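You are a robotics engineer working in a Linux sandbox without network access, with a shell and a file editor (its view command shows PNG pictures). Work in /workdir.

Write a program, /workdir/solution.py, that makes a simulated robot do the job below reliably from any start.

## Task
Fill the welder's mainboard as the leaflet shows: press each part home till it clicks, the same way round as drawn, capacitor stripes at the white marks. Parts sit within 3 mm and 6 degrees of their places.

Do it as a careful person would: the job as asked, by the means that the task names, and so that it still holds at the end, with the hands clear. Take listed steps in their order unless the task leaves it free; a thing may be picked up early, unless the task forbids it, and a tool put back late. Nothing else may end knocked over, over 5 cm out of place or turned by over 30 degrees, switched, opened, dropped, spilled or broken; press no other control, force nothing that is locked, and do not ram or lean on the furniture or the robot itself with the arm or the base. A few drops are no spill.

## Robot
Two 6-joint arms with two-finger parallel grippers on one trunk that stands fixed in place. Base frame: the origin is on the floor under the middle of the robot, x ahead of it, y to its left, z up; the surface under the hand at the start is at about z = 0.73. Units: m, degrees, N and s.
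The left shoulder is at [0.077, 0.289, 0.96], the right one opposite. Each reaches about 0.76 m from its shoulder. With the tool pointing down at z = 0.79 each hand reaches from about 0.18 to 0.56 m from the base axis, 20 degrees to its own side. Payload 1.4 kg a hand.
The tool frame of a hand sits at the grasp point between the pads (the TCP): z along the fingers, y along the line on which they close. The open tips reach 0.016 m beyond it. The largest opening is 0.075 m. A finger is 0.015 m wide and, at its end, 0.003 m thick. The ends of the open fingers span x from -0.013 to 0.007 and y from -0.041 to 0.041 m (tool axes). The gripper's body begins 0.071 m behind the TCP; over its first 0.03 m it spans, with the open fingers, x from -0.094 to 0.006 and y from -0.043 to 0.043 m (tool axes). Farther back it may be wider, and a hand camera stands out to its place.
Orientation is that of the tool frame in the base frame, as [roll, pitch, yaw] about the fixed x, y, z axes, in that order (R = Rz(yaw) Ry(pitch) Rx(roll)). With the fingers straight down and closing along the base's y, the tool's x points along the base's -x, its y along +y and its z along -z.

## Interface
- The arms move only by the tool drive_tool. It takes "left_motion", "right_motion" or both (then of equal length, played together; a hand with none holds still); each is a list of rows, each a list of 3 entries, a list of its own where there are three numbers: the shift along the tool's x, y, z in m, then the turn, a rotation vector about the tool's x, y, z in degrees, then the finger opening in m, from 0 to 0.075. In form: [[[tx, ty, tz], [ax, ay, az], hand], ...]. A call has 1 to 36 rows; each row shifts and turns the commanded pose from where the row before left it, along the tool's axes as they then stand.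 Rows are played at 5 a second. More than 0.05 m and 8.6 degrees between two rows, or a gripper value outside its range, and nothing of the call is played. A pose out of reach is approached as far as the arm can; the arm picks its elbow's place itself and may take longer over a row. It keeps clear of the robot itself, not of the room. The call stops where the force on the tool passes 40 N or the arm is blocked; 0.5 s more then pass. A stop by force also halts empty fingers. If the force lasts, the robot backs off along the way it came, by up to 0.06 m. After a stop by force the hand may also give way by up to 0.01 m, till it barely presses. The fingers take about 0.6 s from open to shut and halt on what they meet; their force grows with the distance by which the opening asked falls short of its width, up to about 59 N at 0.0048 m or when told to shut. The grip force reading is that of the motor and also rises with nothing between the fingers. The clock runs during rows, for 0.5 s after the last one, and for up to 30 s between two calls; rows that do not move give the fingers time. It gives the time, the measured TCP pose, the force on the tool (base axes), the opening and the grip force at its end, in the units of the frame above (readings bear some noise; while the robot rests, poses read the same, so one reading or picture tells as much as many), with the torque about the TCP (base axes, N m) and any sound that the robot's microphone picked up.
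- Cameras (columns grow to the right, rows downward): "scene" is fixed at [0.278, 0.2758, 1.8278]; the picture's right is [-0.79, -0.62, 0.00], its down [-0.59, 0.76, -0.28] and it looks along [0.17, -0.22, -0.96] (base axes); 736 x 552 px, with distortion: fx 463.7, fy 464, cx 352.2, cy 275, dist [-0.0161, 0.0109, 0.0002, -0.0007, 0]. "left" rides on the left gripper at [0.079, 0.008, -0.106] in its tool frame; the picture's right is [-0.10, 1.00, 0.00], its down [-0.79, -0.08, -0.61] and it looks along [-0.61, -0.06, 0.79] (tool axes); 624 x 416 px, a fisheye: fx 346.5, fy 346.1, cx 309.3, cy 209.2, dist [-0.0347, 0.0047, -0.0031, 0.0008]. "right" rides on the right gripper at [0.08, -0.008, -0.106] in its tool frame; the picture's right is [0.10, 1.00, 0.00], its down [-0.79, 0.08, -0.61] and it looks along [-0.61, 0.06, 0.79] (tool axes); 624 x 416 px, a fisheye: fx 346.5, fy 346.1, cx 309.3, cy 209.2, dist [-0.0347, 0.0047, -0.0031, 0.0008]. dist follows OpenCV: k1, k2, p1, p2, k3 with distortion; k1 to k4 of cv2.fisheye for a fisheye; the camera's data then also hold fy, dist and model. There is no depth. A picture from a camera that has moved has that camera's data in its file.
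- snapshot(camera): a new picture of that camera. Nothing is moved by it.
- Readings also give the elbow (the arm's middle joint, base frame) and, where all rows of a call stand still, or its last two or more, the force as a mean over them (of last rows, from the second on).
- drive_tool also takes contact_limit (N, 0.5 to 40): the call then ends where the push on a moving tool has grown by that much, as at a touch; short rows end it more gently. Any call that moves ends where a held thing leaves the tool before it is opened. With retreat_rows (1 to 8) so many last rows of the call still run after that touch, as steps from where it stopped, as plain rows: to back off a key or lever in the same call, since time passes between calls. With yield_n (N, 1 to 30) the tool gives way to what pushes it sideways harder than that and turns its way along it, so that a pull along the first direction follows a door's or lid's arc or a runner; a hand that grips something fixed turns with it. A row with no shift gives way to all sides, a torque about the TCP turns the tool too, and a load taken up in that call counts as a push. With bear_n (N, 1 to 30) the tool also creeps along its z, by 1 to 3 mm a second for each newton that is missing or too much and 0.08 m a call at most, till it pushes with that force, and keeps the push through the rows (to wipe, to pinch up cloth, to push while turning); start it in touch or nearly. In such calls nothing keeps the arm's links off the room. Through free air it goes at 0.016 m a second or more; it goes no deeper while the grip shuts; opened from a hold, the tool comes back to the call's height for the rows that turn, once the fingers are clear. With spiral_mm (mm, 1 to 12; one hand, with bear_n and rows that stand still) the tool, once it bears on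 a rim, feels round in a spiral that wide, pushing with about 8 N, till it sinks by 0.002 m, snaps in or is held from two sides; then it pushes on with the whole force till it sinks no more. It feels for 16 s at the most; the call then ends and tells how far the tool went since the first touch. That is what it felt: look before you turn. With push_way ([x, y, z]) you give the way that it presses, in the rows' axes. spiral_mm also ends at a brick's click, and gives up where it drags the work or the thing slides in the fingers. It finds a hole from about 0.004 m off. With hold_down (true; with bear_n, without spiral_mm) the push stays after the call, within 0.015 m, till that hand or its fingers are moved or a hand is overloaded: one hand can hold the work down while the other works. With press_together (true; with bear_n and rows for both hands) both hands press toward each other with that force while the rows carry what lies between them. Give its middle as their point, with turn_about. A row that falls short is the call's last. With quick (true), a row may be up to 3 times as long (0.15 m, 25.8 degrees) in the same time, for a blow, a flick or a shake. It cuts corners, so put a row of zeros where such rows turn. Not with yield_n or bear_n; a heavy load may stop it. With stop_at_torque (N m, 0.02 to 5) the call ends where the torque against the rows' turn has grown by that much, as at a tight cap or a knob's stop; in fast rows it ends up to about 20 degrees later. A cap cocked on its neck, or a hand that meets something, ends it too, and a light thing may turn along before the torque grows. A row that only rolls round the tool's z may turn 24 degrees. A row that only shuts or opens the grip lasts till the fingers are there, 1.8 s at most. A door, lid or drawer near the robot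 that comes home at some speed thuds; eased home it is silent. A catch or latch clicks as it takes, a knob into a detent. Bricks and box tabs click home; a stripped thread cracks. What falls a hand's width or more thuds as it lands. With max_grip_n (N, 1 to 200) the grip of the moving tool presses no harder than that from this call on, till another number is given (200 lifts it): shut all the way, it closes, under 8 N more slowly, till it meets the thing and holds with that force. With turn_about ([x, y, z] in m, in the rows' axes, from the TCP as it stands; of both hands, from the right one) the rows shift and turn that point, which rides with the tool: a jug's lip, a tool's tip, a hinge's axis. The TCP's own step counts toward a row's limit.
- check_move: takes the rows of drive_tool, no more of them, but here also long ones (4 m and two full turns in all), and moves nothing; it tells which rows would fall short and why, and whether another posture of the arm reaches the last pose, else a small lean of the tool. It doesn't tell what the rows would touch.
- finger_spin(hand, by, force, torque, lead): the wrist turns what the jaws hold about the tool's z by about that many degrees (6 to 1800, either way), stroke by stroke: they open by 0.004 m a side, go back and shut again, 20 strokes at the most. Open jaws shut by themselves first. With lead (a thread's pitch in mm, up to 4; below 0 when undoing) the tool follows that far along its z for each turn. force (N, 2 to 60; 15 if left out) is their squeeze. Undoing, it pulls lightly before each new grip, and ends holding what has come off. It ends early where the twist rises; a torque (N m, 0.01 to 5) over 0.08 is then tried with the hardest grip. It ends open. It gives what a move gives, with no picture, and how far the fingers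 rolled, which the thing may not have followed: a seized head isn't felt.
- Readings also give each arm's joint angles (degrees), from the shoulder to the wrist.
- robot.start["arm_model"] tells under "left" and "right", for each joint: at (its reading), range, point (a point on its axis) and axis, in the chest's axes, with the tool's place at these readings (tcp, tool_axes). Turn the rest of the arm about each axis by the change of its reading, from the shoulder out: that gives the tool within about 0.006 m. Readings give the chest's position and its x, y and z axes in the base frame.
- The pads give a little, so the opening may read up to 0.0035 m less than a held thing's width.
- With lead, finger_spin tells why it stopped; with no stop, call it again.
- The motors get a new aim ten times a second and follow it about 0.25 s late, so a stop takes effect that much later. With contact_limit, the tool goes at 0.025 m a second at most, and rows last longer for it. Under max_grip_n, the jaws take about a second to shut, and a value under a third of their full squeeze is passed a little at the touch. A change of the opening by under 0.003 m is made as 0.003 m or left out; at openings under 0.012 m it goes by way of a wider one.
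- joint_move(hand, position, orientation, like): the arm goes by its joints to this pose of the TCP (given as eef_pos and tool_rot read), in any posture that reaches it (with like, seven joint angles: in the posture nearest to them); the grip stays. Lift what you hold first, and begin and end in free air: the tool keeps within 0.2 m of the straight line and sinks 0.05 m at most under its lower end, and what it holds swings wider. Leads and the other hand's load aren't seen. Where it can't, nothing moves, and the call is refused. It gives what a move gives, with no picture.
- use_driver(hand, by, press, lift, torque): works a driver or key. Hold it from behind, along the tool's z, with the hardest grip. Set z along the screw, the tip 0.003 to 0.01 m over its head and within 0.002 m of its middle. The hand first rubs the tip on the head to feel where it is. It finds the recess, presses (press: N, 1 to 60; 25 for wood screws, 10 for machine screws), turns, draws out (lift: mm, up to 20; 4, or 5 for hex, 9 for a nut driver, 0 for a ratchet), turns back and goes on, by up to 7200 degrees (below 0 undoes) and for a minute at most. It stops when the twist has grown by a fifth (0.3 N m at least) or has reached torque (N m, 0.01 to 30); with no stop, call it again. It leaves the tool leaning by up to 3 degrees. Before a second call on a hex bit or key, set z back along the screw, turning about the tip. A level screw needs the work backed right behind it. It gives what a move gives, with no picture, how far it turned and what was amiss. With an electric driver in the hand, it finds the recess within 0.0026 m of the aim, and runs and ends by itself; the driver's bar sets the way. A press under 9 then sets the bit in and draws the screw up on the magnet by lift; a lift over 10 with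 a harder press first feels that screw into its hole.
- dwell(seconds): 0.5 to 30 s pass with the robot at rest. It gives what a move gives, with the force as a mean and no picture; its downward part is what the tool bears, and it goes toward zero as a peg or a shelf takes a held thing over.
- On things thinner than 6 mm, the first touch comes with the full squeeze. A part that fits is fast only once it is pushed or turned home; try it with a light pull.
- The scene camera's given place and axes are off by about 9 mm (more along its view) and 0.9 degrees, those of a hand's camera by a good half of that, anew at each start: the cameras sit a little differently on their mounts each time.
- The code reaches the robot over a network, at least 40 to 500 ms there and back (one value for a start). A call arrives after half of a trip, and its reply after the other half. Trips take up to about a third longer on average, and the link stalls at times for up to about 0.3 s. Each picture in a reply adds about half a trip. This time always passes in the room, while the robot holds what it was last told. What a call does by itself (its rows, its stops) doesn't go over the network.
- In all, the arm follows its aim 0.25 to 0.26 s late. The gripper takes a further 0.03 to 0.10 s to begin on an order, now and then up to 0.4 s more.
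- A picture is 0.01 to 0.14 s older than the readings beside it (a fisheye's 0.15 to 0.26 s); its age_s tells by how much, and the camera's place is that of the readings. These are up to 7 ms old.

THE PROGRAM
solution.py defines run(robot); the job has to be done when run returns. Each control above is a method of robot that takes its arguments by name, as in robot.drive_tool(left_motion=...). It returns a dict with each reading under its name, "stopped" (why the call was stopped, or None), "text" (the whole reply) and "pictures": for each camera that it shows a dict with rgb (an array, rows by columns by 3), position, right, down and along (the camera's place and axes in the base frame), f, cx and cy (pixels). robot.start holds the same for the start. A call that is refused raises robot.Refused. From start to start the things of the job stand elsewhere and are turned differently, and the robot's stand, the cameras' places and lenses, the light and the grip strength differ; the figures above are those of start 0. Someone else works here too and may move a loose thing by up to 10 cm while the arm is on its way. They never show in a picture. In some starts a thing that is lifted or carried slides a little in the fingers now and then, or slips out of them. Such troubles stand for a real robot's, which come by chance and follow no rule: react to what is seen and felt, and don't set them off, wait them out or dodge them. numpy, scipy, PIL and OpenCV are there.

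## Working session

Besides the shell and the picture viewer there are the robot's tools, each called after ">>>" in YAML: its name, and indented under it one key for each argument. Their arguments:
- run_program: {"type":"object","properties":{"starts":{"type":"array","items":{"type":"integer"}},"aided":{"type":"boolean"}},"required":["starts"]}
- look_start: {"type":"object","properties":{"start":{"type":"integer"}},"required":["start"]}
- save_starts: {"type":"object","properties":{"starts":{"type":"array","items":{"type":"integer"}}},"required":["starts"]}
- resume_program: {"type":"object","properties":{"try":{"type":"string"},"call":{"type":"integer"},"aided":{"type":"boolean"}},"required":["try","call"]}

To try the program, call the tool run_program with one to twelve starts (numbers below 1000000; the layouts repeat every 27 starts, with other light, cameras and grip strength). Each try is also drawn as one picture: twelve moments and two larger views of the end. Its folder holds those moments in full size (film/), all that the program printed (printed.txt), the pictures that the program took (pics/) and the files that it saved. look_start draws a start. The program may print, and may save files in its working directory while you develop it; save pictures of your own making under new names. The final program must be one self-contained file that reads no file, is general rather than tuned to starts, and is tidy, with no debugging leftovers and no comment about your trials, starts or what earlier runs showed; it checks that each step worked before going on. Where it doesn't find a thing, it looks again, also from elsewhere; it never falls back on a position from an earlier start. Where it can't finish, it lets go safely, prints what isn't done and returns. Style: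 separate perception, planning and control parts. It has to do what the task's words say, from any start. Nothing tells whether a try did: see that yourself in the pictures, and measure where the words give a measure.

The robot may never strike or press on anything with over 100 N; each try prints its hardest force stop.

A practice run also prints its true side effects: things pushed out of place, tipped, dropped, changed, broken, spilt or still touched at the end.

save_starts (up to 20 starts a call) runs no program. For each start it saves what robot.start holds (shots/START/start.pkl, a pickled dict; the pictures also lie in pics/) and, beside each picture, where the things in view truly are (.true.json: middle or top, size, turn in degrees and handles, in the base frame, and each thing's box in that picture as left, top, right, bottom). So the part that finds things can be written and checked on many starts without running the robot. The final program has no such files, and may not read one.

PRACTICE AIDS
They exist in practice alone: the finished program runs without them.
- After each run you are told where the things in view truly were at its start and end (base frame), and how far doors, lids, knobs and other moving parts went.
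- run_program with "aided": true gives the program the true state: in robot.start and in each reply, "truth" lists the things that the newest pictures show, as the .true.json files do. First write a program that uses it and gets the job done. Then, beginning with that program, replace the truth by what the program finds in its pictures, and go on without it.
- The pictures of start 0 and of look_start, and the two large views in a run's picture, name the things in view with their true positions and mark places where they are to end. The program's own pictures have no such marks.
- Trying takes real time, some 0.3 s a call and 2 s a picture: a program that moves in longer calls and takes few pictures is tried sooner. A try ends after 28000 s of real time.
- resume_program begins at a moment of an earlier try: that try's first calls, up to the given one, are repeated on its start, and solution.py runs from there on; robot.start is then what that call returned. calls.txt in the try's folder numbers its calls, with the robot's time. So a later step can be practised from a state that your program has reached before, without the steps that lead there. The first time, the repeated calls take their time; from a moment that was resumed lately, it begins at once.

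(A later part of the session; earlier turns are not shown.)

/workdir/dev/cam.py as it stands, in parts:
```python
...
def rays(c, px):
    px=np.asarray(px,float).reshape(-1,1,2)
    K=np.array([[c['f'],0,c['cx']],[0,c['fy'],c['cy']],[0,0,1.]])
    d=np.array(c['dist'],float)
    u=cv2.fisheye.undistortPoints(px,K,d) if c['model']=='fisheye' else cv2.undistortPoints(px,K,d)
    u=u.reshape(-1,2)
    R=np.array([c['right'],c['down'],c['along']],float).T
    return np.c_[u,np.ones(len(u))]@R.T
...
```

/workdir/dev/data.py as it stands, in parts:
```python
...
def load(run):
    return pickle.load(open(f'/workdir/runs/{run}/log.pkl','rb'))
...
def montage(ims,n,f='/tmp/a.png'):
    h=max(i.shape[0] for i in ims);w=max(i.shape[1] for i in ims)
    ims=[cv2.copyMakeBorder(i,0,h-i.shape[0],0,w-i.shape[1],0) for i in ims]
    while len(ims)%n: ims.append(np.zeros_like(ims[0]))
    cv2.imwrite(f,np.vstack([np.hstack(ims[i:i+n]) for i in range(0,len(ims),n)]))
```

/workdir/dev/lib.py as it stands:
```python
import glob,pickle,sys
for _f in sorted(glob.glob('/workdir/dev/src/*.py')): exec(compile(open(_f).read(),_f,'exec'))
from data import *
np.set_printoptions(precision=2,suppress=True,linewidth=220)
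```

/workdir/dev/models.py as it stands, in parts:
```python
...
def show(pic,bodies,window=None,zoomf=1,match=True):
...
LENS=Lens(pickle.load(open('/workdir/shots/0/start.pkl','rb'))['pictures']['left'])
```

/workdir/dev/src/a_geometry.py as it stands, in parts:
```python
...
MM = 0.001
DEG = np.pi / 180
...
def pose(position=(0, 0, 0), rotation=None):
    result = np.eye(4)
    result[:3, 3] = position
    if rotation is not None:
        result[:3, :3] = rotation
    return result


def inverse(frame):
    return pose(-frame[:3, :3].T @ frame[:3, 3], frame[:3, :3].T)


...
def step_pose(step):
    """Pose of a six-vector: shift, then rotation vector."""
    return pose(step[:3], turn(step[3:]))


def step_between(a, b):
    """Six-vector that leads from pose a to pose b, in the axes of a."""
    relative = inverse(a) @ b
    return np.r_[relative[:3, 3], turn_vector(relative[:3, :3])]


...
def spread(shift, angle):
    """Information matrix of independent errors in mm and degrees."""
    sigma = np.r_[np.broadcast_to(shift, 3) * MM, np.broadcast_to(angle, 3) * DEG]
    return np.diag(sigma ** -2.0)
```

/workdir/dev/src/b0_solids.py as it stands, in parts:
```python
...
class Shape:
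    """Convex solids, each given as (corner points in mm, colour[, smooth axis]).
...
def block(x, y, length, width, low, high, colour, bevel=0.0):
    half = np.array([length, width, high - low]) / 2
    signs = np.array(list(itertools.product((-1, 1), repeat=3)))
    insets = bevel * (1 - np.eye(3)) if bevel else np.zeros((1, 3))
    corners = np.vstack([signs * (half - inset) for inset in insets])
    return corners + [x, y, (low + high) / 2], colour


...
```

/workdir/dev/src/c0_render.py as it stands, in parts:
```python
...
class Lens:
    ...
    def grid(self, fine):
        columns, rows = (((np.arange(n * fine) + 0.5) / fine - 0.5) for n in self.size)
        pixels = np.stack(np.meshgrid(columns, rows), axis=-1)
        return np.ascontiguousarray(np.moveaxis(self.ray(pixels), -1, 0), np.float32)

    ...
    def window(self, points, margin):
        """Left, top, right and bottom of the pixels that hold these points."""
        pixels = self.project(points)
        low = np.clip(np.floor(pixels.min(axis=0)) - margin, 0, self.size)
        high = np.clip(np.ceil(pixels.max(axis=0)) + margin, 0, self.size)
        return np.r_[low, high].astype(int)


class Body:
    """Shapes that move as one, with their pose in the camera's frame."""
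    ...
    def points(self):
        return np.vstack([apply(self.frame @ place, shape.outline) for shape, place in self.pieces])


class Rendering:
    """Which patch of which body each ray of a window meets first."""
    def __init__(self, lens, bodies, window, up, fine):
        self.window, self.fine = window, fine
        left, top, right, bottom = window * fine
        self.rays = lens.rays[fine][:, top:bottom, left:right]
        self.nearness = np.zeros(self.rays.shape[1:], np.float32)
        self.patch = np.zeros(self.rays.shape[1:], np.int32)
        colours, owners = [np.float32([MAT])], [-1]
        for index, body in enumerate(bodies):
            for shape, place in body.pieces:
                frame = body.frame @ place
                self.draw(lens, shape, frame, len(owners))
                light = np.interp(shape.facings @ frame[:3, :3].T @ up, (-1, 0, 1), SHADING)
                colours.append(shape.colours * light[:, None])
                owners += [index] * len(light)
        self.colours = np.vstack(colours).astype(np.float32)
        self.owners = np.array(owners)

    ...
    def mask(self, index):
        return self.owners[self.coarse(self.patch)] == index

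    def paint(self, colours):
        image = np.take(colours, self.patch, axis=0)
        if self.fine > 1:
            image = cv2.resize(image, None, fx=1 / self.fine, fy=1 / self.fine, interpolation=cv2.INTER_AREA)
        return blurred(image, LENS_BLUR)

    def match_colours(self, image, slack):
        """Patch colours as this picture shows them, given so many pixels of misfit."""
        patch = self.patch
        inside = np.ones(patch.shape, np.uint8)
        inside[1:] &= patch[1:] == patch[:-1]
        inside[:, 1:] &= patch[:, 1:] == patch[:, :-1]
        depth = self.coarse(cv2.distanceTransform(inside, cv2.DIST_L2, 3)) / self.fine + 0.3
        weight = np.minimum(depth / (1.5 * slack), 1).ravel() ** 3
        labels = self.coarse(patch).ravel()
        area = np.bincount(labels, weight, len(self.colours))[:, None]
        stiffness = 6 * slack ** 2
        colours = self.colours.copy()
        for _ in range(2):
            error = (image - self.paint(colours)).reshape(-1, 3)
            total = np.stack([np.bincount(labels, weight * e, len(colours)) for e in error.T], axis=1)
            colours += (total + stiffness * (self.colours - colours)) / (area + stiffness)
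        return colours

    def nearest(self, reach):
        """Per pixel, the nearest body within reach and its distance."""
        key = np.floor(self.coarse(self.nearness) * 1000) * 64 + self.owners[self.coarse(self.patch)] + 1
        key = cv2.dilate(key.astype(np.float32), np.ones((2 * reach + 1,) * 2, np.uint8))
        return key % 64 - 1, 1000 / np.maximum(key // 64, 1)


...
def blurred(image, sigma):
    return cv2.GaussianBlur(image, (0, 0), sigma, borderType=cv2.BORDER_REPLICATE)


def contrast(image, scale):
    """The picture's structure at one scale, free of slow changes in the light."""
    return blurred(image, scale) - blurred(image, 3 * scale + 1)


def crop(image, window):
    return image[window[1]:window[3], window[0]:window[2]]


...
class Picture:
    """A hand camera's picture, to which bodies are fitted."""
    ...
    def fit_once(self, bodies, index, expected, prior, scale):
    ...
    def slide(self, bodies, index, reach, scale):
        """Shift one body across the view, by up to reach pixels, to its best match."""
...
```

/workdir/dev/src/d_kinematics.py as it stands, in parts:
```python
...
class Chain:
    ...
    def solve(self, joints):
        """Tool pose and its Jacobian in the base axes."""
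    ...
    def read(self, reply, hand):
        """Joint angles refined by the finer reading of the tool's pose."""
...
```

```bash
cd /workdir/dev; python3 - <<'E'
import re
s=open('src/c0_render.py').read()
s=s.replace('''    def paint(self, colours):
        image = np.take(colours, self.patch, axis=0)
''','''    def paint(self, colours):
        image = np.take(colours, self.patch, axis=0)
        if self.backdrop is not None:
            image += self.backdrop * (self.patch == 0)[..., None]
''')
s=s.replace('''        self.patch = np.zeros(self.rays.shape[1:], np.int32)
''','''        self.patch = np.zeros(self.rays.shape[1:], np.int32)
        self.backdrop = None
''')
s=s.replace('''        colours = self.colours.copy()
        for _ in range(2):''','''        colours = self.colours.copy()
        self.match_backdrop(image - colours[0], (weight * (labels == 0)).reshape(depth.shape), slack)
        for _ in range(2):''')
s=s.replace('''    def nearest(self, reach):''','''    def match_backdrop(self, tint, weight, slack):
        """What no body covers is continued from the picture round it."""
        stack = np.dstack([tint * weight[..., None], weight]).astype(np.float32)
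        small = cv2.resize(stack, None, fx=0.25, fy=0.25, interpolation=cv2.INTER_AREA)
        small = blurred(small, 0.6 + 0.4 * slack) + 0.01 * blurred(small, 4 + slack)
        self.backdrop = cv2.resize(small[..., :3] / (small[..., 3:] + 1e-5), self.patch.shape[::-1])

    def nearest(self, reach):''')
open('src/c0_render.py','w').write(s)
E
cat >> models.py <<'E'
def tp(r,h): return pose(r[h+'_eef_pos'],Rotation.from_euler('xyz',r[h+'_tool_rot'],degrees=True).as_matrix())
def cp(p): return pose(p['position'],np.array([p['right'],p['down'],p['along']]).T)
def shot(s): return pickle.load(open(f'/workdir/shots/{s}/start.pkl','rb'))
E
cat > pfit.py <<'E'
# generic parametric model fitter (finite differences over many views)
from models import *
LENS.rays[3]=LENS.grid(3)
def pstep(build,p,groups,keys,h=0.25,sig=3.0,p0=None,prior=None,scale=0.8,fine=3,gain=1.3,dr=0.6):
    """build(p)->model; groups: list of dict(frame=,expected=,views=[(pic,mk(model,frame)->bodies)]); body 0 is fitted"""
    n=len(keys); H=np.eye(n)/sig**2; p0=p0 or p; g=np.array([(p0[k]-p[k])/sig**2 for k in keys])
    base=build(p); var=[[build({**p,k:p[k]+s*h}) for s in(1,-1)] for k in keys]
    cost=0;N=0; back=[]
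    for G in groups:
        frame=G['frame']; m_=n+(6 if prior is not None else 0); h_=np.zeros((m_,m_)); g_=np.zeros(m_)
        for pic,mk in G['views']:
            b=mk(base,frame); w=pic.lens.window(b[0].points(),8)
            if (w[2:]-w[:2]).min()<14: continue
            v=Rendering(pic.lens,b,w,pic.up,fine); im=crop(pic.image,w); cols=v.match_colours(im,scale+.2); m=contrast(v.paint(cols),scale)
            near=cv2.dilate(v.mask(0).astype(np.uint8),np.ones((int(2*scale+3)|1,)*2,np.uint8))>0
            near[:2]=near[-2:]=False;near[:,:2]=near[:,-2:]=False
            if near.sum()<50: continue
            def img(model,f):
                u=Rendering(pic.lens,mk(model,f),w,pic.up,fine); u.backdrop=v.backdrop
                return contrast(u.paint(cols),scale)[near] if len(u.colours)==len(cols) else None
            r=(contrast(im,scale)-m)[near]; J=[]
            for a,b in var:
                ma,mb=img(a,frame),img(b,frame)
                J.append(np.zeros_like(r) if ma is None or mb is None else (ma-mb)/(2*h))
            if prior is not None:
                for i in range(6):
                    d=np.zeros(6); d[i]=h*MM if i<3 else dr*DEG
                    J.append((img(base,frame@step_pose(d))-img(base,frame@step_pose(-d)))/(2*d[i]))
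            J=np.stack(J,-1); wt=1/(9+(r**2).sum(1)*.3+0.05*(m[near]**2).sum(1))/12/scale**2
            Jw=(J*wt[:,None,None]).reshape(-1,m_); h_+=Jw.T@J.reshape(-1,m_); g_+=Jw.T@r.ravel()
            cost+=np.log1p((r**2).sum(1)/30).sum();N+=len(r)
        if prior is not None:
            pr=G.get('prior',prior); g6=g_[n:]-pr@step_between(G['expected'],frame); B=np.linalg.inv(h_[n:,n:]+pr); back.append((G,B,g6,h_[n:,:n]))
            g_=g_[:n]-h_[:n,n:]@B@g6; h_=h_[:n,:n]-h_[:n,n:]@B@h_[n:,:n]
        H+=h_; g+=g_
    d=np.clip(np.linalg.solve(H,g),-2*scale,2*scale) if n else np.zeros(0); sd=np.sqrt(np.diag(np.linalg.inv(H))) if n else []
    for G,B,g6,C in back: G['frame']=G['frame']@step_pose(gain*B@(g6-C@d))
    return {**p,**{k:p[k]+gain*x for k,x in zip(keys,d)}},dict(zip(keys,sd)),cost/max(N,1)
def fmt(p,sd=None): return ' '.join(f"{k}={v:.2f}"+(f"~{sd[k]:.2f}" if sd and k in sd and sd[k]>.15 else '') for k,v in p.items())
E
cat > fitfinger.py <<'E'
from pfit import *
import os,time
HAND=(58,58,58)
P=dict(xn=6.5,z0=16,z1=-7,z2=-25,z3=-50,f0=-5,f1=-27,f2=-46,f3=-75,i0=0,i1=2.2,i2=3.5,i3=5.5,t0=2.2,t1=9.5,t2=18,t3=30,u0=2,u1=4,u2=6,u3=9,
 zb=-61,zt=-70,to=28,ti=5.5,bi=-33,bz=-63,bt=-75,bx=-8,bn=5,gx=3,gy=42,gz=-76,gf=-83)
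def finger(p,s,bar):
    lv=[[(p['xn'],s*p['i%d'%k],p['z%d'%k]),(p['xn'],s*p['t%d'%k],p['z%d'%k]),(p['f%d'%k],s*p['u%d'%k],p['z%d'%k]),(p['f%d'%k],0,p['z%d'%k])] for k in range(4)]
    o=[(lv[k]+lv[k+1],HAND,2) for k in range(3)]
    o+=[(lv[3]+[(x,s*y,p['zb']) for x in(p['xn'],-90) for y in(p['ti'],p['to'])],HAND,2)]
    o+=[block(-42,s*(p['to']+p['ti'])/2,97,p['to']-p['ti'],p['zt'],p['zb'],HAND)]
    if bar: o+=[block((p['bx']+p['bn'])/2,s*(p['bi']+p['ti'])/2,p['bn']-p['bx'],p['ti']-p['bi'],p['bt'],p['bz'],HAND)]
    return o
def build(p):
    return {(s,b):Shape(finger(p,s,b)) for s in(1,-1) for b in(0,1)},Shape([block((p['gx']+p['gf'])/2,0,p['gx']-p['gf'],2*p['gy'],-95,p['gz'],HAND)])
def maker(h,o):
    m=1 if h=='left' else -1
    return lambda M,f:[Body([(M[0][s,int(s==m)],pose((0,s*o/2,0))) for s in(1,-1)],f),Body([(M[1],np.eye(4))],f)]
def groups():
    G=[]
    for run in ('007_start0','007_start2','007_start5'):
        st,PI,logs=load(run)
        for h in('left','right'):
            E=inverse(cp(st['pictures'][h]))@tp(st,h)
            G.append(dict(frame=E,expected=E,name=(run,h),views=[(Picture(LENS,p['rgb'],-E[:3,2]),maker(h,o)) for t,cam,hh,cmd,q,o,p in PI if t=='finger' and hh==h]))
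    for s in range(6,20):
        st=shot(s)
        for h in('left','right'):
            E=inverse(cp(st['pictures'][h]))@tp(st,h)
            G.append(dict(frame=E,expected=E,name=(s,h),views=[(Picture(LENS,st['pictures'][h]['rgb'],-E[:3,2]),maker(h,st[h+'_opening']))]))
    return G
if __name__=='__main__':
    G=groups(); M=build(P); ims=[]
    for g in G:
        pic,mk=g['views'][0]; b=mk(M,g['frame']); pic.slide(b,0,24,3); b[1].frame=b[0].frame
        for sc in (6,4,3,2,1.5):
            f=pic.fit_once(b,0,g['expected'],spread(6,1.5),sc); b[0].frame=b[1].frame=f.frame
        g['frame']=f.frame; d=step_between(inverse(g['expected']),inverse(f.frame)); print(g['name'],d[:3]*1e3,np.degrees(d[3:]),round(f.likeness,2))
        if len(ims)<6: ims.append(show(pic,b)[2])
    pickle.dump((P,[g['frame'] for g in G]),open('fingerP.pkl','wb'))
    montage(ims,2)
E
OMP_NUM_THREADS=1 python3 fitfinger.py; cat fitboard.txt
```

```text
('007_start0', 'left') [2.16 2.14 1.15] [ 1.05 -0.59  1.2 ] 0.41
('007_start0', 'right') [-8.78 -4.33 -1.49] [-1.79  1.7  -0.58] 0.57
('007_start2', 'left') [  8.93 -10.54   3.18] [-2.37 -3.98  1.8 ] 0.54
('007_start2', 'right') [ 4.03 -8.13  3.25] [-0.22 -2.64 -2.18] 0.4
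('007_start5', 'left') [ 0.76 -8.03  4.42] [-3.   -0.39  1.74] 0.38
('007_start5', 'right') [-4.54 -3.95  1.11] [-0.76  1.42 -1.69] 0.33
(6, 'left') [  3.03 -12.55   4.59] [-3.1  -2.32  1.41] 0.51
(6, 'right') [-7.18  1.23  2.32] [ 1.98  1.17 -0.21] 0.44
(7, 'left') [  5.48 -11.79   2.18] [-2.41 -2.95  1.39] 0.49
(7, 'right') [-10.03  -7.84   3.57] [-0.87  2.69 -2.3 ] 0.53
(8, 'left') [ 3.15 -3.03 -1.73] [-1.65 -2.89  0.52] 0.39
(8, 'right') [-0.47 -1.18  2.07] [-0.18  0.01  2.26] 0.43
(9, 'left') [4.77 1.78 3.28] [-0.18 -0.09  1.1 ] 0.35
(9, 'right') [-2.05 -8.22  3.76] [-0.46  2.68 -0.8 ] 0.44
(10, 'left') [ 0.59 -2.16  4.56] [ 1.31  0.21 -0.14] 0.33
(10, 'right') [ -3.5  -11.62  -1.31] [-3.32  2.67  0.46] 0.42
(11, 'left') [ 2.64 -7.99  2.44] [-2.83 -0.01 -1.73] 0.46
(11, 'right') [-1.89 -0.89  1.21] [-0.54  0.45 -1.59] 0.45
(12, 'left') [ 6.99 -4.17 -1.92] [-2.39 -2.4  -0.48] 0.33
(12, 'right') [-10.73 -13.72   3.31] [-3.53  4.54 -2.53] 0.54
(13, 'left') [ 5.7  -5.79  0.35] [-0.56  0.05  1.82] 0.48
(13, 'right') [ 9.2  -0.27 -1.18] [ 3.64 -4.29  1.48] 0.38
(14, 'left') [  0.8  -13.82   2.92] [-3.65 -1.85  0.98] 0.48
(14, 'right') [ 2.28 -7.28 -7.58] [ 0.17 -2.26  0.25] 0.46
(15, 'left') [  5.52 -10.76   0.49] [-3.56 -3.44 -0.13] 0.41
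(15, 'right') [-5.01  0.52 -6.59] [ 0.29  0.08 -1.29] 0.48
(16, 'left') [ 3.49 12.92  2.72] [7.17 0.45 0.07] 0.57
(16, 'right') [-8.52 -6.35 -4.16] [1.49 3.47 1.22] 0.42
(17, 'left') [  7.73 -11.93   1.06] [-1.67 -1.36  0.39] 0.46
(17, 'right') [ 5.11 -2.23 -0.26] [ 1.32  0.18 -0.72] 0.54
(18, 'left') [  4.34 -15.76   5.29] [-4.23 -1.81  0.84] 0.44
(18, 'right') [-1.01 -7.36  0.58] [-2.04  2.59 -0.96] 0.39
(19, 'left') [ 2.97  3.49 -0.29] [0.98 0.13 1.08] 0.55
(19, 'right') [ 1.01 -4.23 -3.55] [-0.64  0.25 -2.24] 0.44
frame 19 1.53 L=339.98 W=200.06 ri=100.99 ro=104.68 RL=369.71 rb=-4.53 rt=1.67 li=94.42 lt=-2.65 bi=164.90 bo=195.09 BW=229.60 tz=-32.00 bt=-24.70 wi=159.82 wo=171.09 WW=204.26~0.17
```

View /tmp/a.png

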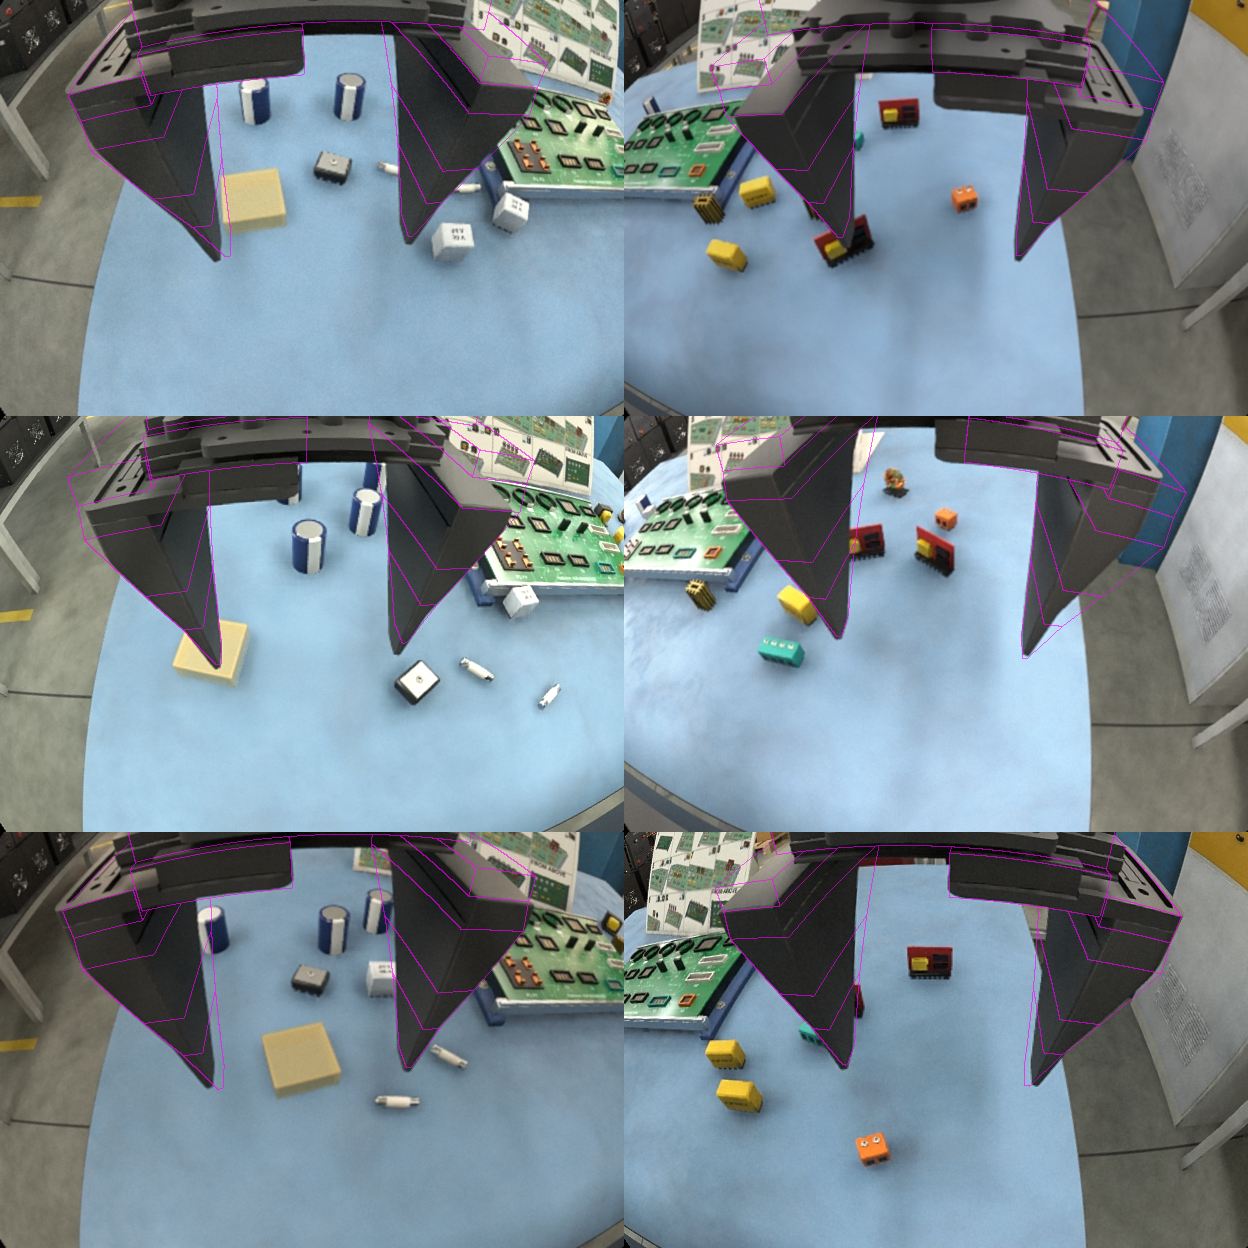

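```bash
cd /workdir/dev; cat >> src/a_geometry.py <<'E'


def adjoint(frame):
    """Matrix that takes a step in the frame's axes to the same step in its parent's."""
    result = np.zeros((6, 6))
    result[:3, :3] = result[3:, 3:] = frame[:3, :3]
    result[:3, 3:] = np.cross(frame[:3, 3], frame[:3, :3].T).T
    return result


def carried(information, frame):
    """Information on steps in the parent's axes, as information on steps in the frame's."""
    return adjoint(frame).T @ information @ adjoint(frame)
E
cat > fitfinger.py <<'E'
from pfit import *
import os,time
HAND=(58,58,58)
P=dict(z0=16,z1=-7,z2=-25,f0=-5,bi=-33,bz=-63,bt=-75,bx=-8,bn=5,gx=3,gy=42,gz=-76,gf=-83,xn=6.5)
for k,v in dict(z3=-50,f1=-25,f2=-42,f3=-70,i1=2.2,i2=3.5,i3=5.5,t0=2.2,t1=9,t2=16,t3=28,zb=-61,zt=-70,to=28,ti=5.5,e1=0,e2=1,e3=3,x3=6.5,xb=6.5).items(): P['A'+k]=P['B'+k]=v
P['Bzt']=-64;P['Bto']=27
def finger(p,s,bar):
    p={**p,**{k[1:]:v for k,v in p.items() if k[0]=='BA'[bar]},'i0':0,'e0':0,'x0':p['xn'],'x1':p['xn'],'x2':p['xn']}
    lv=[[(p['x%d'%k],s*p['i%d'%k],p['z%d'%k]),(p['x%d'%k],s*p['t%d'%k],p['z%d'%k]),(p['f%d'%k],s*(p['e%d'%k]+2+k),p['z%d'%k]),(p['f%d'%k],s*p['e%d'%k],p['z%d'%k])] for k in range(4)]
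    o=[(lv[k]+lv[k+1],HAND,2) for k in range(3)]
    o+=[(lv[3]+[(x,s*y,p['zb']) for x in(p['xb'],-90) for y in(p['ti'],p['to'])],HAND,2)]
    o+=[block((p['xb']-90)/2,s*(p['to']+p['ti'])/2,90+p['xb'],p['to']-p['ti'],p['zt'],p['zb'],HAND)]
    if bar: o+=[block((p['bx']+p['bn'])/2,s*(p['bi']+p['ti'])/2,p['bn']-p['bx'],p['ti']-p['bi'],p['bt'],p['bz'],HAND)]
    return o
def build(p):
    return {(s,b):Shape(finger(p,s,b)) for s in(1,-1) for b in(0,1)},Shape([block((p['gx']+p['gf'])/2,0,p['gx']-p['gf'],2*p['gy'],-95,p['gz'],HAND)])
def maker(h,o):
    m=1 if h=='left' else -1
    return lambda M,f:[Body([(M[0][s,int(s==m)],pose((0,s*o/2,0))) for s in(1,-1)]+[(M[1],np.eye(4))],f)]
def grp(st,h,name,views):
    E=inverse(cp(st['pictures'][h]))@tp(st,h)
    return dict(frame=E,expected=E,name=name,prior=carried(spread(4,.5),E),views=[(Picture(LENS,p['rgb'],-E[:3,2]),maker(h,o)) for o,p in views])
def groups(shots=()):
    G=[]
    for run in ('007_start0','007_start2','007_start5'):
        st,PI,logs=load(run)
        for h in('left','right'): G.append(grp(st,h,(run,h),[(o,p) for t,cam,hh,cmd,q,o,p in PI if t=='finger' and hh==h and not .04<o<.06]))
    for s in shots:
        st=shot(s)
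        for h in('left','right'): G.append(grp(st,h,(s,h),[(st[h+'_opening'],st['pictures'][h])]))
    return G
def report(G):
    for g in G: d=step_between(inverse(g['expected']),inverse(g['frame'])); print(g['name'],d[:3]*1e3,np.degrees(d[3:]))
if __name__=='__main__':
    G=groups(); M=build(P); ims=[]
    for g in G:
        pic,mk=g['views'][1]; b=mk(M,g['frame']); pic.slide(b,0,24,4); g['frame']=b[0].frame
    P0=dict(P); keys=[k for k in P if k not in('z0','z1','z2','gf','xn','f0','bx','bt')]
    for sc,ks in ((5,[]),(5,[]),(4,[]),(4,keys),(3,keys),(2.5,keys),(2,keys),(1.5,keys)):
        t=time.time(); P,sd,c=pstep(build,P,G,ks,h=sc*.3,sig=4,p0=P0,prior=1,scale=sc,fine=1,dr=.3*sc,gain=1.1); print(sc,round(c,3),round(time.time()-t),flush=True)
    print(fmt(P,sd)); report(G); M=build(P)
    pickle.dump((P,[g['frame'] for g in G]),open('fingerP.pkl','wb'))
    montage([show(g['views'][k%3][0],g['views'][k%3][1](M,g['frame']))[2][:290] for k,g in enumerate(G)],2)
E
OMP_NUM_THREADS=1 timeout 575 python3 fitfinger.py; cat fitboard.txt
```

```text
5 1.903 4
5 1.829 4
4 1.74 3
4 1.708 25
3 1.534 21
2.5 1.429 18
2 1.322 18
1.5 1.243 17
z0=16.00 z1=-7.00 z2=-25.00 f0=-5.00 bi=-33.56 bz=-62.73 bt=-75.00 bx=-8.00 bn=3.62 gx=0.23 gy=41.18 gz=-75.56 gf=-83.00 xn=6.50 Az3=-50.80 Bz3=-51.62 Af1=-29.05~0.16 Bf1=-26.59 Af2=-41.87~0.17 Bf2=-42.61 Af3=-64.05~0.45 Bf3=-63.13~0.19 Ai1=2.93 Bi1=5.27 Ai2=0.91 Bi2=0.51 Ai3=4.14 Bi3=4.59 At0=2.26 Bt0=1.98 At1=6.46 Bt1=6.04 At2=14.02 Bt2=13.44 At3=25.50 Bt3=25.37 Azb=-61.30 Bzb=-61.06 Azt=-70.16 Bzt=-62.42 Ato=25.90 Bto=25.76 Ati=3.82 Bti=5.87 Ae1=0.81 Be1=0.02 Ae2=1.74 Be2=1.70 Ae3=3.28 Be3=2.33 Ax3=5.69 Bx3=5.55 Axb=4.74 Bxb=4.60
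('007_start0', 'left') [1.68 2.98 4.42] [ 0.22 -1.13  0.51]
('007_start0', 'right') [-2.9  -0.24  2.21] [-1.07 -0.17  0.48]
('007_start2', 'left') [-0.8  -2.56  2.59] [ 0.09 -0.61 -0.28]
('007_start2', 'right') [-0.46 -5.82  2.81] [ 0.5  -0.88  0.2 ]
('007_start5', 'left') [1.5  0.69 6.53] [ 0.43 -1.55  0.51]
('007_start5', 'right') [-2.8   1.15  4.67] [ 0.95  1.24 -0.26]
frame 19 1.53 L=339.98 W=200.06 ri=100.99 ro=104.68 RL=369.71 rb=-4.53 rt=1.67 li=94.42 lt=-2.65 bi=164.90 bo=195.09 BW=229.60 tz=-32.00 bt=-24.70 wi=159.82 wo=171.09 WW=204.26~0.17
t 70.02358078956604
t 29.122283458709717
frame 19 1.49 L=339.78 W=200.12 ri=101.02 ro=105.08 RL=369.44 rb=-3.69 rt=1.67 li=94.35 lt=-2.75 bi=164.86 bo=195.10 BW=229.48 tz=-32.00 bt=-24.98 wi=159.75 wo=170.70 WW=204.03
t 64.66791272163391
K1 16 1.31 x=-139.89 y=4.12 L=29.58 W=23.97 t=2.28 h=4.82 cw=3.01 cl=12.33 pitch=7.62
K2 16 1.2 x=-91.91 y=4.24 L=29.82 W=24.16 t=2.42 h=4.92 cw=2.97 cl=12.24 pitch=7.63
D1 16 1.08 x=-40.00 y=4.28 L=33.83 W=27.86 t=2.38 h=5.03 cw=3.02 cl=15.16 pitch=8.92
T1 16 0.95 x=77.93 y=66.70 L=43.59 W=36.09 t=2.30 h=4.68 cw=2.88 cl=20.63 pitch=8.12
L1 13 1.12 x=137.93 y=66.77 L=35.66 W=22.20 t=2.27 h=4.78 cw=2.71 cl=10.51~0.18 pitch=9.57
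G1 16 1.38 x=125.95 y=16.78 L=54.12 W=16.99 t=2.66 h=5.15 cw=2.66 cl=7.34 pitch=6.16
G2 16 1.49 x=125.90 y=-23.38 L=54.24 W=17.21 t=2.72 h=5.11 cw=3.26 cl=7.45 pitch=6.15
C5 16 1.18 x=-55.94 y=-61.82 L=39.76 W=19.14 t=2.44 h=5.14 cw=2.92 cl=8.50 pitch=7.23
C6 16 1.01 x=1.92 y=-61.77 L=39.58 W=19.02 t=2.38 h=5.00 cw=2.96 cl=8.40 pitch=7.24
X1 16 1.35 x=67.79 y=-71.73 L=43.89 W=19.04 t=2.63 h=5.32 cw=3.11 cl=8.62 pitch=8.10
X2 16 1.49 x=133.81 y=-71.55 L=24.15 W=19.26 t=2.76 h=5.26 cw=2.99 cl=8.82 pitch=11.37
F 16 0.88 x=-129.91 y=-59.81 L=49.87 W=47.85 h=2.72 dx=14.01 dy=13.48 cw=6.85 gap=11.02 t=2.19 fl=5.56 top=11.44
C1 16 1.79 x=-137.98 y=65.98 D=41.64 t=2.70 h=6.35 my=25.18 mw=11.95 ml=7.65 ty=20.61 tw=11.28 tl=1.51 t0=1.62 t1=8.20
C2 16 1.56 x=-85.99 y=66.01 D=41.44 t=2.61 h=6.69 my=25.23 mw=12.21 ml=7.79 ty=20.36 tw=11.49 tl=1.53 t0=1.60 t1=8.02
C3 16 1.6 x=-34.07 y=65.92 D=41.36 t=2.54 h=6.68 my=25.09 mw=12.05 ml=7.72 ty=20.28 tw=11.43 tl=1.66 t0=1.72 t1=8.09
C4 16 1.6 x=17.90 y=66.23 D=41.33 t=2.61 h=6.46 my=25.40 mw=12.40 ml=7.89 ty=20.13 tw=11.44 tl=1.52 t0=1.34 t1=7.83
Q1 16 1.07 x=12.01 y=4.01 L=15.67 W=4.81 h=20.86
Q2 16 0.97 x=59.92 y=4.07 L=15.68 W=4.73 h=20.80
t 24.348294258117676
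```

View /tmp/a.png

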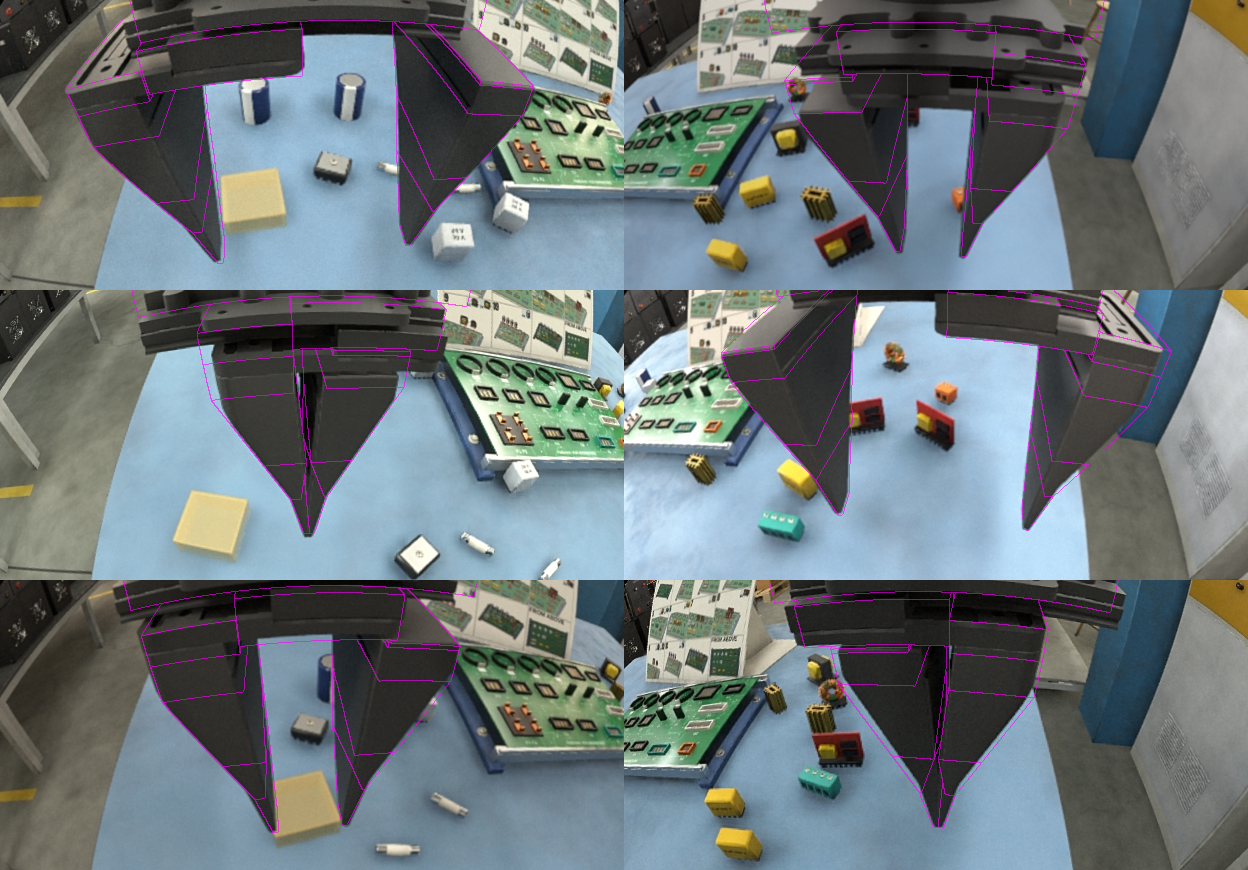

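```bash
cd /workdir/dev; python3 - <<'E'
s=open('fitfinger.py').read()
a=s.index('P=dict(z0'); b=s.index('def build')
s=s[:a]+'''P=dict(z0=16,z1=-5,z2=-25,z3=-51,f0=-5,f1=-25,f2=-42,f3=-64,i1=.3,i2=1.5,i3=4.3,t0=2.1,t1=6,t2=13.7,t3=25.4,e1=0.4,e2=1.7,e3=3,x0=6.5,x3=6,xb=5,
 zb=-61.2,Azt=-70.2,Bzt=-62.4,to=25.8,ti=5,bi=-33.5,bz=-62.7,bt=-75,bx=-8,bn=3.6,gx=.2,gy=41.2,gz=-75.6,gf=-83,bf=-90)
def finger(p,s,bar):
    p={**p,'i0':0,'e0':0,'zt':p['BA'[bar]+'zt']}
    for k in(1,2): p['x%d'%k]=np.interp(-p['z%d'%k],[-p['z0'],-p['z3']],[p['x0'],p['x3']])
    lv=[[(p['x%d'%k],s*p['i%d'%k],p['z%d'%k]),(p['x%d'%k],s*p['t%d'%k],p['z%d'%k]),(p['f%d'%k],s*(p['e%d'%k]+2+k),p['z%d'%k]),(p['f%d'%k],s*p['e%d'%k],p['z%d'%k])] for k in range(4)]
    o=[(lv[k]+lv[k+1],HAND,2) for k in range(3)]
    o+=[(lv[3]+[(x,s*y,p['zb']) for x in(p['xb'],p['bf']) for y in(p['ti'],p['to'])],HAND,2)]
    o+=[block((p['xb']+p['bf'])/2,s*(p['to']+p['ti'])/2,p['xb']-p['bf'],p['to']-p['ti'],p['zt'],p['zb'],HAND)]
    if bar: o+=[block((p['bx']+p['bn'])/2,s*(p['bi']+p['ti'])/2,p['bn']-p['bx'],p['ti']-p['bi'],p['bt'],p['bz'],HAND)]
    return o
'''+s[b:s.index("if __name__")]+'''if __name__=='__main__':
    G=groups(); P0=dict(P); Pp,FR=pickle.load(open('fingerP.pkl','rb'))
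    if 'Af1' not in Pp: P=Pp
    for g,f in zip(G,FR): g['frame']=f
    keys=[k for k in P if k not in('z0','z2','gf','x0','bt','bf')]
    for sc in map(float,sys.argv[1:]):
        t=time.time(); P,sd,c=pstep(build,P,G,keys,h=sc*.3,sig=4,p0=P0,prior=1,scale=sc,fine=1 if sc>1.3 else 2,dr=.3*sc,gain=1.3); print(sc,round(c,3),round(time.time()-t),flush=True)
    print(fmt(P,sd)); report(G); M=build(P)
    pickle.dump((P,[g['frame'] for g in G]),open('fingerP.pkl','wb'))
    montage([show(g['views'][(k+1)%3][0],g['views'][(k+1)%3][1](M,g['frame']))[2][:290] for k,g in enumerate(G)],2)
'''
open('fitfinger.py','w').write(s)
E
OMP_NUM_THREADS=1 timeout 575 python3 fitfinger.py 4 4 3 3 3 2 2 2 2 1.5 1.5 1.5 1.5 1 1 1
```

```text
Traceback (most recent call last):
  File "/workdir/dev/fitfinger.py", line 40, in <module>
    t=time.time(); P,sd,c=pstep(build,P,G,keys,h=sc*.3,sig=4,p0=P0,prior=1,scale=sc,fine=1 if sc>1.3 else 2,dr=.3*sc,gain=1.3); print(sc,round(c,3),round(time.time()-t),flush=True)
                          ~~~~~^^^^^^^^^^^^^^^^^^^^^^^^^^^^^^^^^^^^^^^^^^^^^^^^^^^^^^^^^^^^^^^^^^^^^^^^^^^^^^^^^^^^^^^^^^^^^^^
  File "/workdir/dev/pfit.py", line 7, in pstep
    base=build(p); var=[[build({**p,k:p[k]+s*h}) for s in(1,-1)] for k in keys]
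                         ~~~~~^^^^^^^^^^^^^^^^^^
  File "/workdir/dev/fitfinger.py", line 16, in build
    return {(s,b):Shape(finger(p,s,b)) for s in(1,-1) for b in(0,1)},Shape([block((p['gx']+p['gf'])/2,0,p['gx']-p['gf'],2*p['gy'],-95,p['gz'],HAND)])
                  ~~~~~^^^^^^^^^^^^^^^
  File "/workdir/dev/src/b0_solids.py", line 16, in __init__
    hull = ConvexHull(corners)
  File "scipy/spatial/_qhull.pyx", line 2492, in scipy.spatial._qhull.ConvexHull.__init__
  File "scipy/spatial/_qhull.pyx", line 356, in scipy.spatial._qhull._Qhull.__init__
scipy.spatial._qhull.QhullError: QH6154 Qhull precision error: Initial simplex is flat (facet 1 is coplanar with the interior point)

While executing:  | qhull i Qt
Options selected for Qhull 2020.2.r 2020/08/31:
  run-id 786956922  incidence  Qtriangulate  _pre-merge  _zero-centrum
  _max-width 0.095  Error-roundoff 1.2e-16  _one-merge 8.7e-16
  _near-inside 4.4e-15  Visible-distance 2.5e-16  U-max-coplanar 2.5e-16
  Width-outside 5e-16  _wide-facet 1.5e-15  _maxoutside 1e-15

precision problems (corrected unless 'Q0' or an error)
      2 degenerate hyperplanes recomputed with gaussian elimination
      2 nearly singular or axis-parallel hyperplanes
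      2 zero divisors during back substitute
      3 zero divisors during gaussian elimination

The input to qhull appears to be less than 3 dimensional, or a
computation has overflowed.

Qhull could not construct a clearly convex simplex from points:
- p1(v4): -0.09 0.005 -0.062
- p2(v3): -0.09 0.026 -0.062
- p4(v2): 0.005 0.005 -0.062
- p0(v1): -0.09 0.005 -0.062

The center point is coplanar with a facet, or a vertex is coplanar
with a neighboring facet.  The maximum round off error for
computing distances is 1.2e-16.  The center point, facets and distances
to the center point are as follows:

center point -0.06625   0.0102  -0.0624

facet p2 p4 p0 distance=    0
facet p1 p4 p0 distance= -0.0052
facet p1 p2 p0 distance= -0.024
facet p1 p2 p4 distance=    0

These points either have a maximum or minimum x-coordinate, or
they maximize the determinant for k coordinates.  Trial points
are first selected from points that maximize a coordinate.

The min and max coordinates for each dimension are:
  0:     -0.09     0.005  difference= 0.095
  1:     0.005    0.0258  difference= 0.0208
  2:   -0.0624  -2.225e-308  difference= 0.0624

If the input should be full dimensional, you have several options that
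may determine an initial simplex:
  - use 'QJ'  to joggle the input and make it full dimensional
  - use 'QbB' to scale the points to the unit cube
  - use 'QR0' to randomly rotate the input for different maximum points
  - use 'Qs'  to search all points for the initial simplex
  - use 'En'  to specify a maximum roundoff error less than 1.2e-16.
  - trace execution with 'T3' to see the determinant for each point.

If the input is lower dimensional:
  - use 'QJ' to joggle the input and make it full dimensional
  - use 'Qbk:0Bk:0' to delete coordinate k from the input.  You should
    pick the coordinate with the least range.  The hull will have the
    correct topology.
  - determine the flat containing the points, rotate the points
    into a coordinate plane, and delete the other coordinates.
  - add one or more points to make the input full dimensional.
```

View /tmp/a.png

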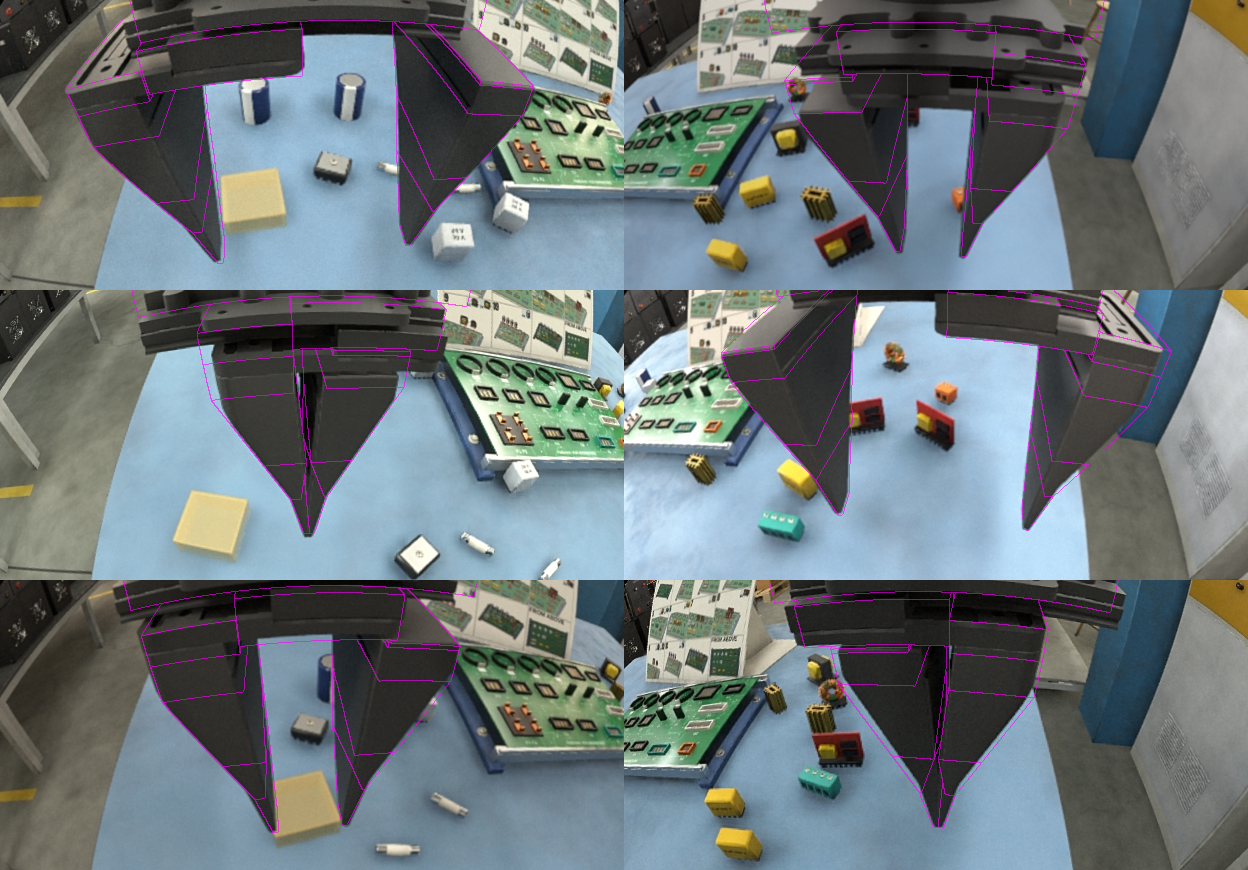

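```bash
cd /workdir/dev; python3 - <<'E'
s=open('fitfinger.py').read()
s=s.replace("""    o+=[(lv[3]+[(x,s*y,p['zb']) for x in(p['xb'],p['bf']) for y in(p['ti'],p['to'])],HAND,2)]
    o+=[block(""","""    o+=[(lv[3]+[(x,s*y,p['zb'] if bar else p['zt']) for x in(p['xb'],p['bf']) for y in(p['ti'],p['to'])],HAND,2)]
    if bar: o+=[block(""")
open('fitfinger.py','w').write(s)
E
OMP_NUM_THREADS=1 timeout 575 python3 fitfinger.py 4 4 3 3 3 2 2 2 2 1.5 1.5 1.5 1.5 1 1 1 2>&1 | tail -25
```

```text
4.0 1.477 18
4.0 1.383 18
3.0 1.279 16
3.0 1.25 15
3.0 1.232 15
2.0 1.163 12
2.0 1.156 12
2.0 1.152 12
2.0 1.148 13
1.5 1.109 11
1.5 1.106 11
1.5 1.104 12
1.5 1.1 12
1.0 1.004 21
1.0 0.999 22
1.0 0.994 21
z0=16.00 z1=-9.74 z2=-25.00 z3=-52.56 f0=-6.57 f1=-27.34 f2=-41.52 f3=-66.42 i1=3.06 i2=-0.10 i3=3.21 t0=1.57 t1=6.24 t2=12.18 t3=22.75 e1=0.48 e2=1.52 e3=2.87 x0=6.50 x3=7.38 xb=6.96 zb=-63.14 Azt=-70.90 Bzt=-62.44 to=23.11 ti=4.10 bi=-34.79 bz=-63.36 bt=-75.00 bx=-7.10~0.37 bn=5.59 gx=2.75 gy=39.06 gz=-75.77 gf=-83.00 bf=-90.00
('007_start0', 'left') [-0.36  4.87  6.53] [ 1.2  -0.48  0.16]
('007_start0', 'right') [-3.71 -0.98  3.98] [-1.63  0.37  0.39]
('007_start2', 'left') [ 0.55 -3.71  2.59] [-1.09 -1.34 -0.23]
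('007_start2', 'right') [-2.97 -6.32  3.45] [ 0.26  0.04 -0.09]
('007_start5', 'left') [-1.92  0.69 10.17] [ 0.45 -0.17  0.01]
('007_start5', 'right') [-0.33  2.54  6.57] [ 1.64  0.32 -0.18]
```

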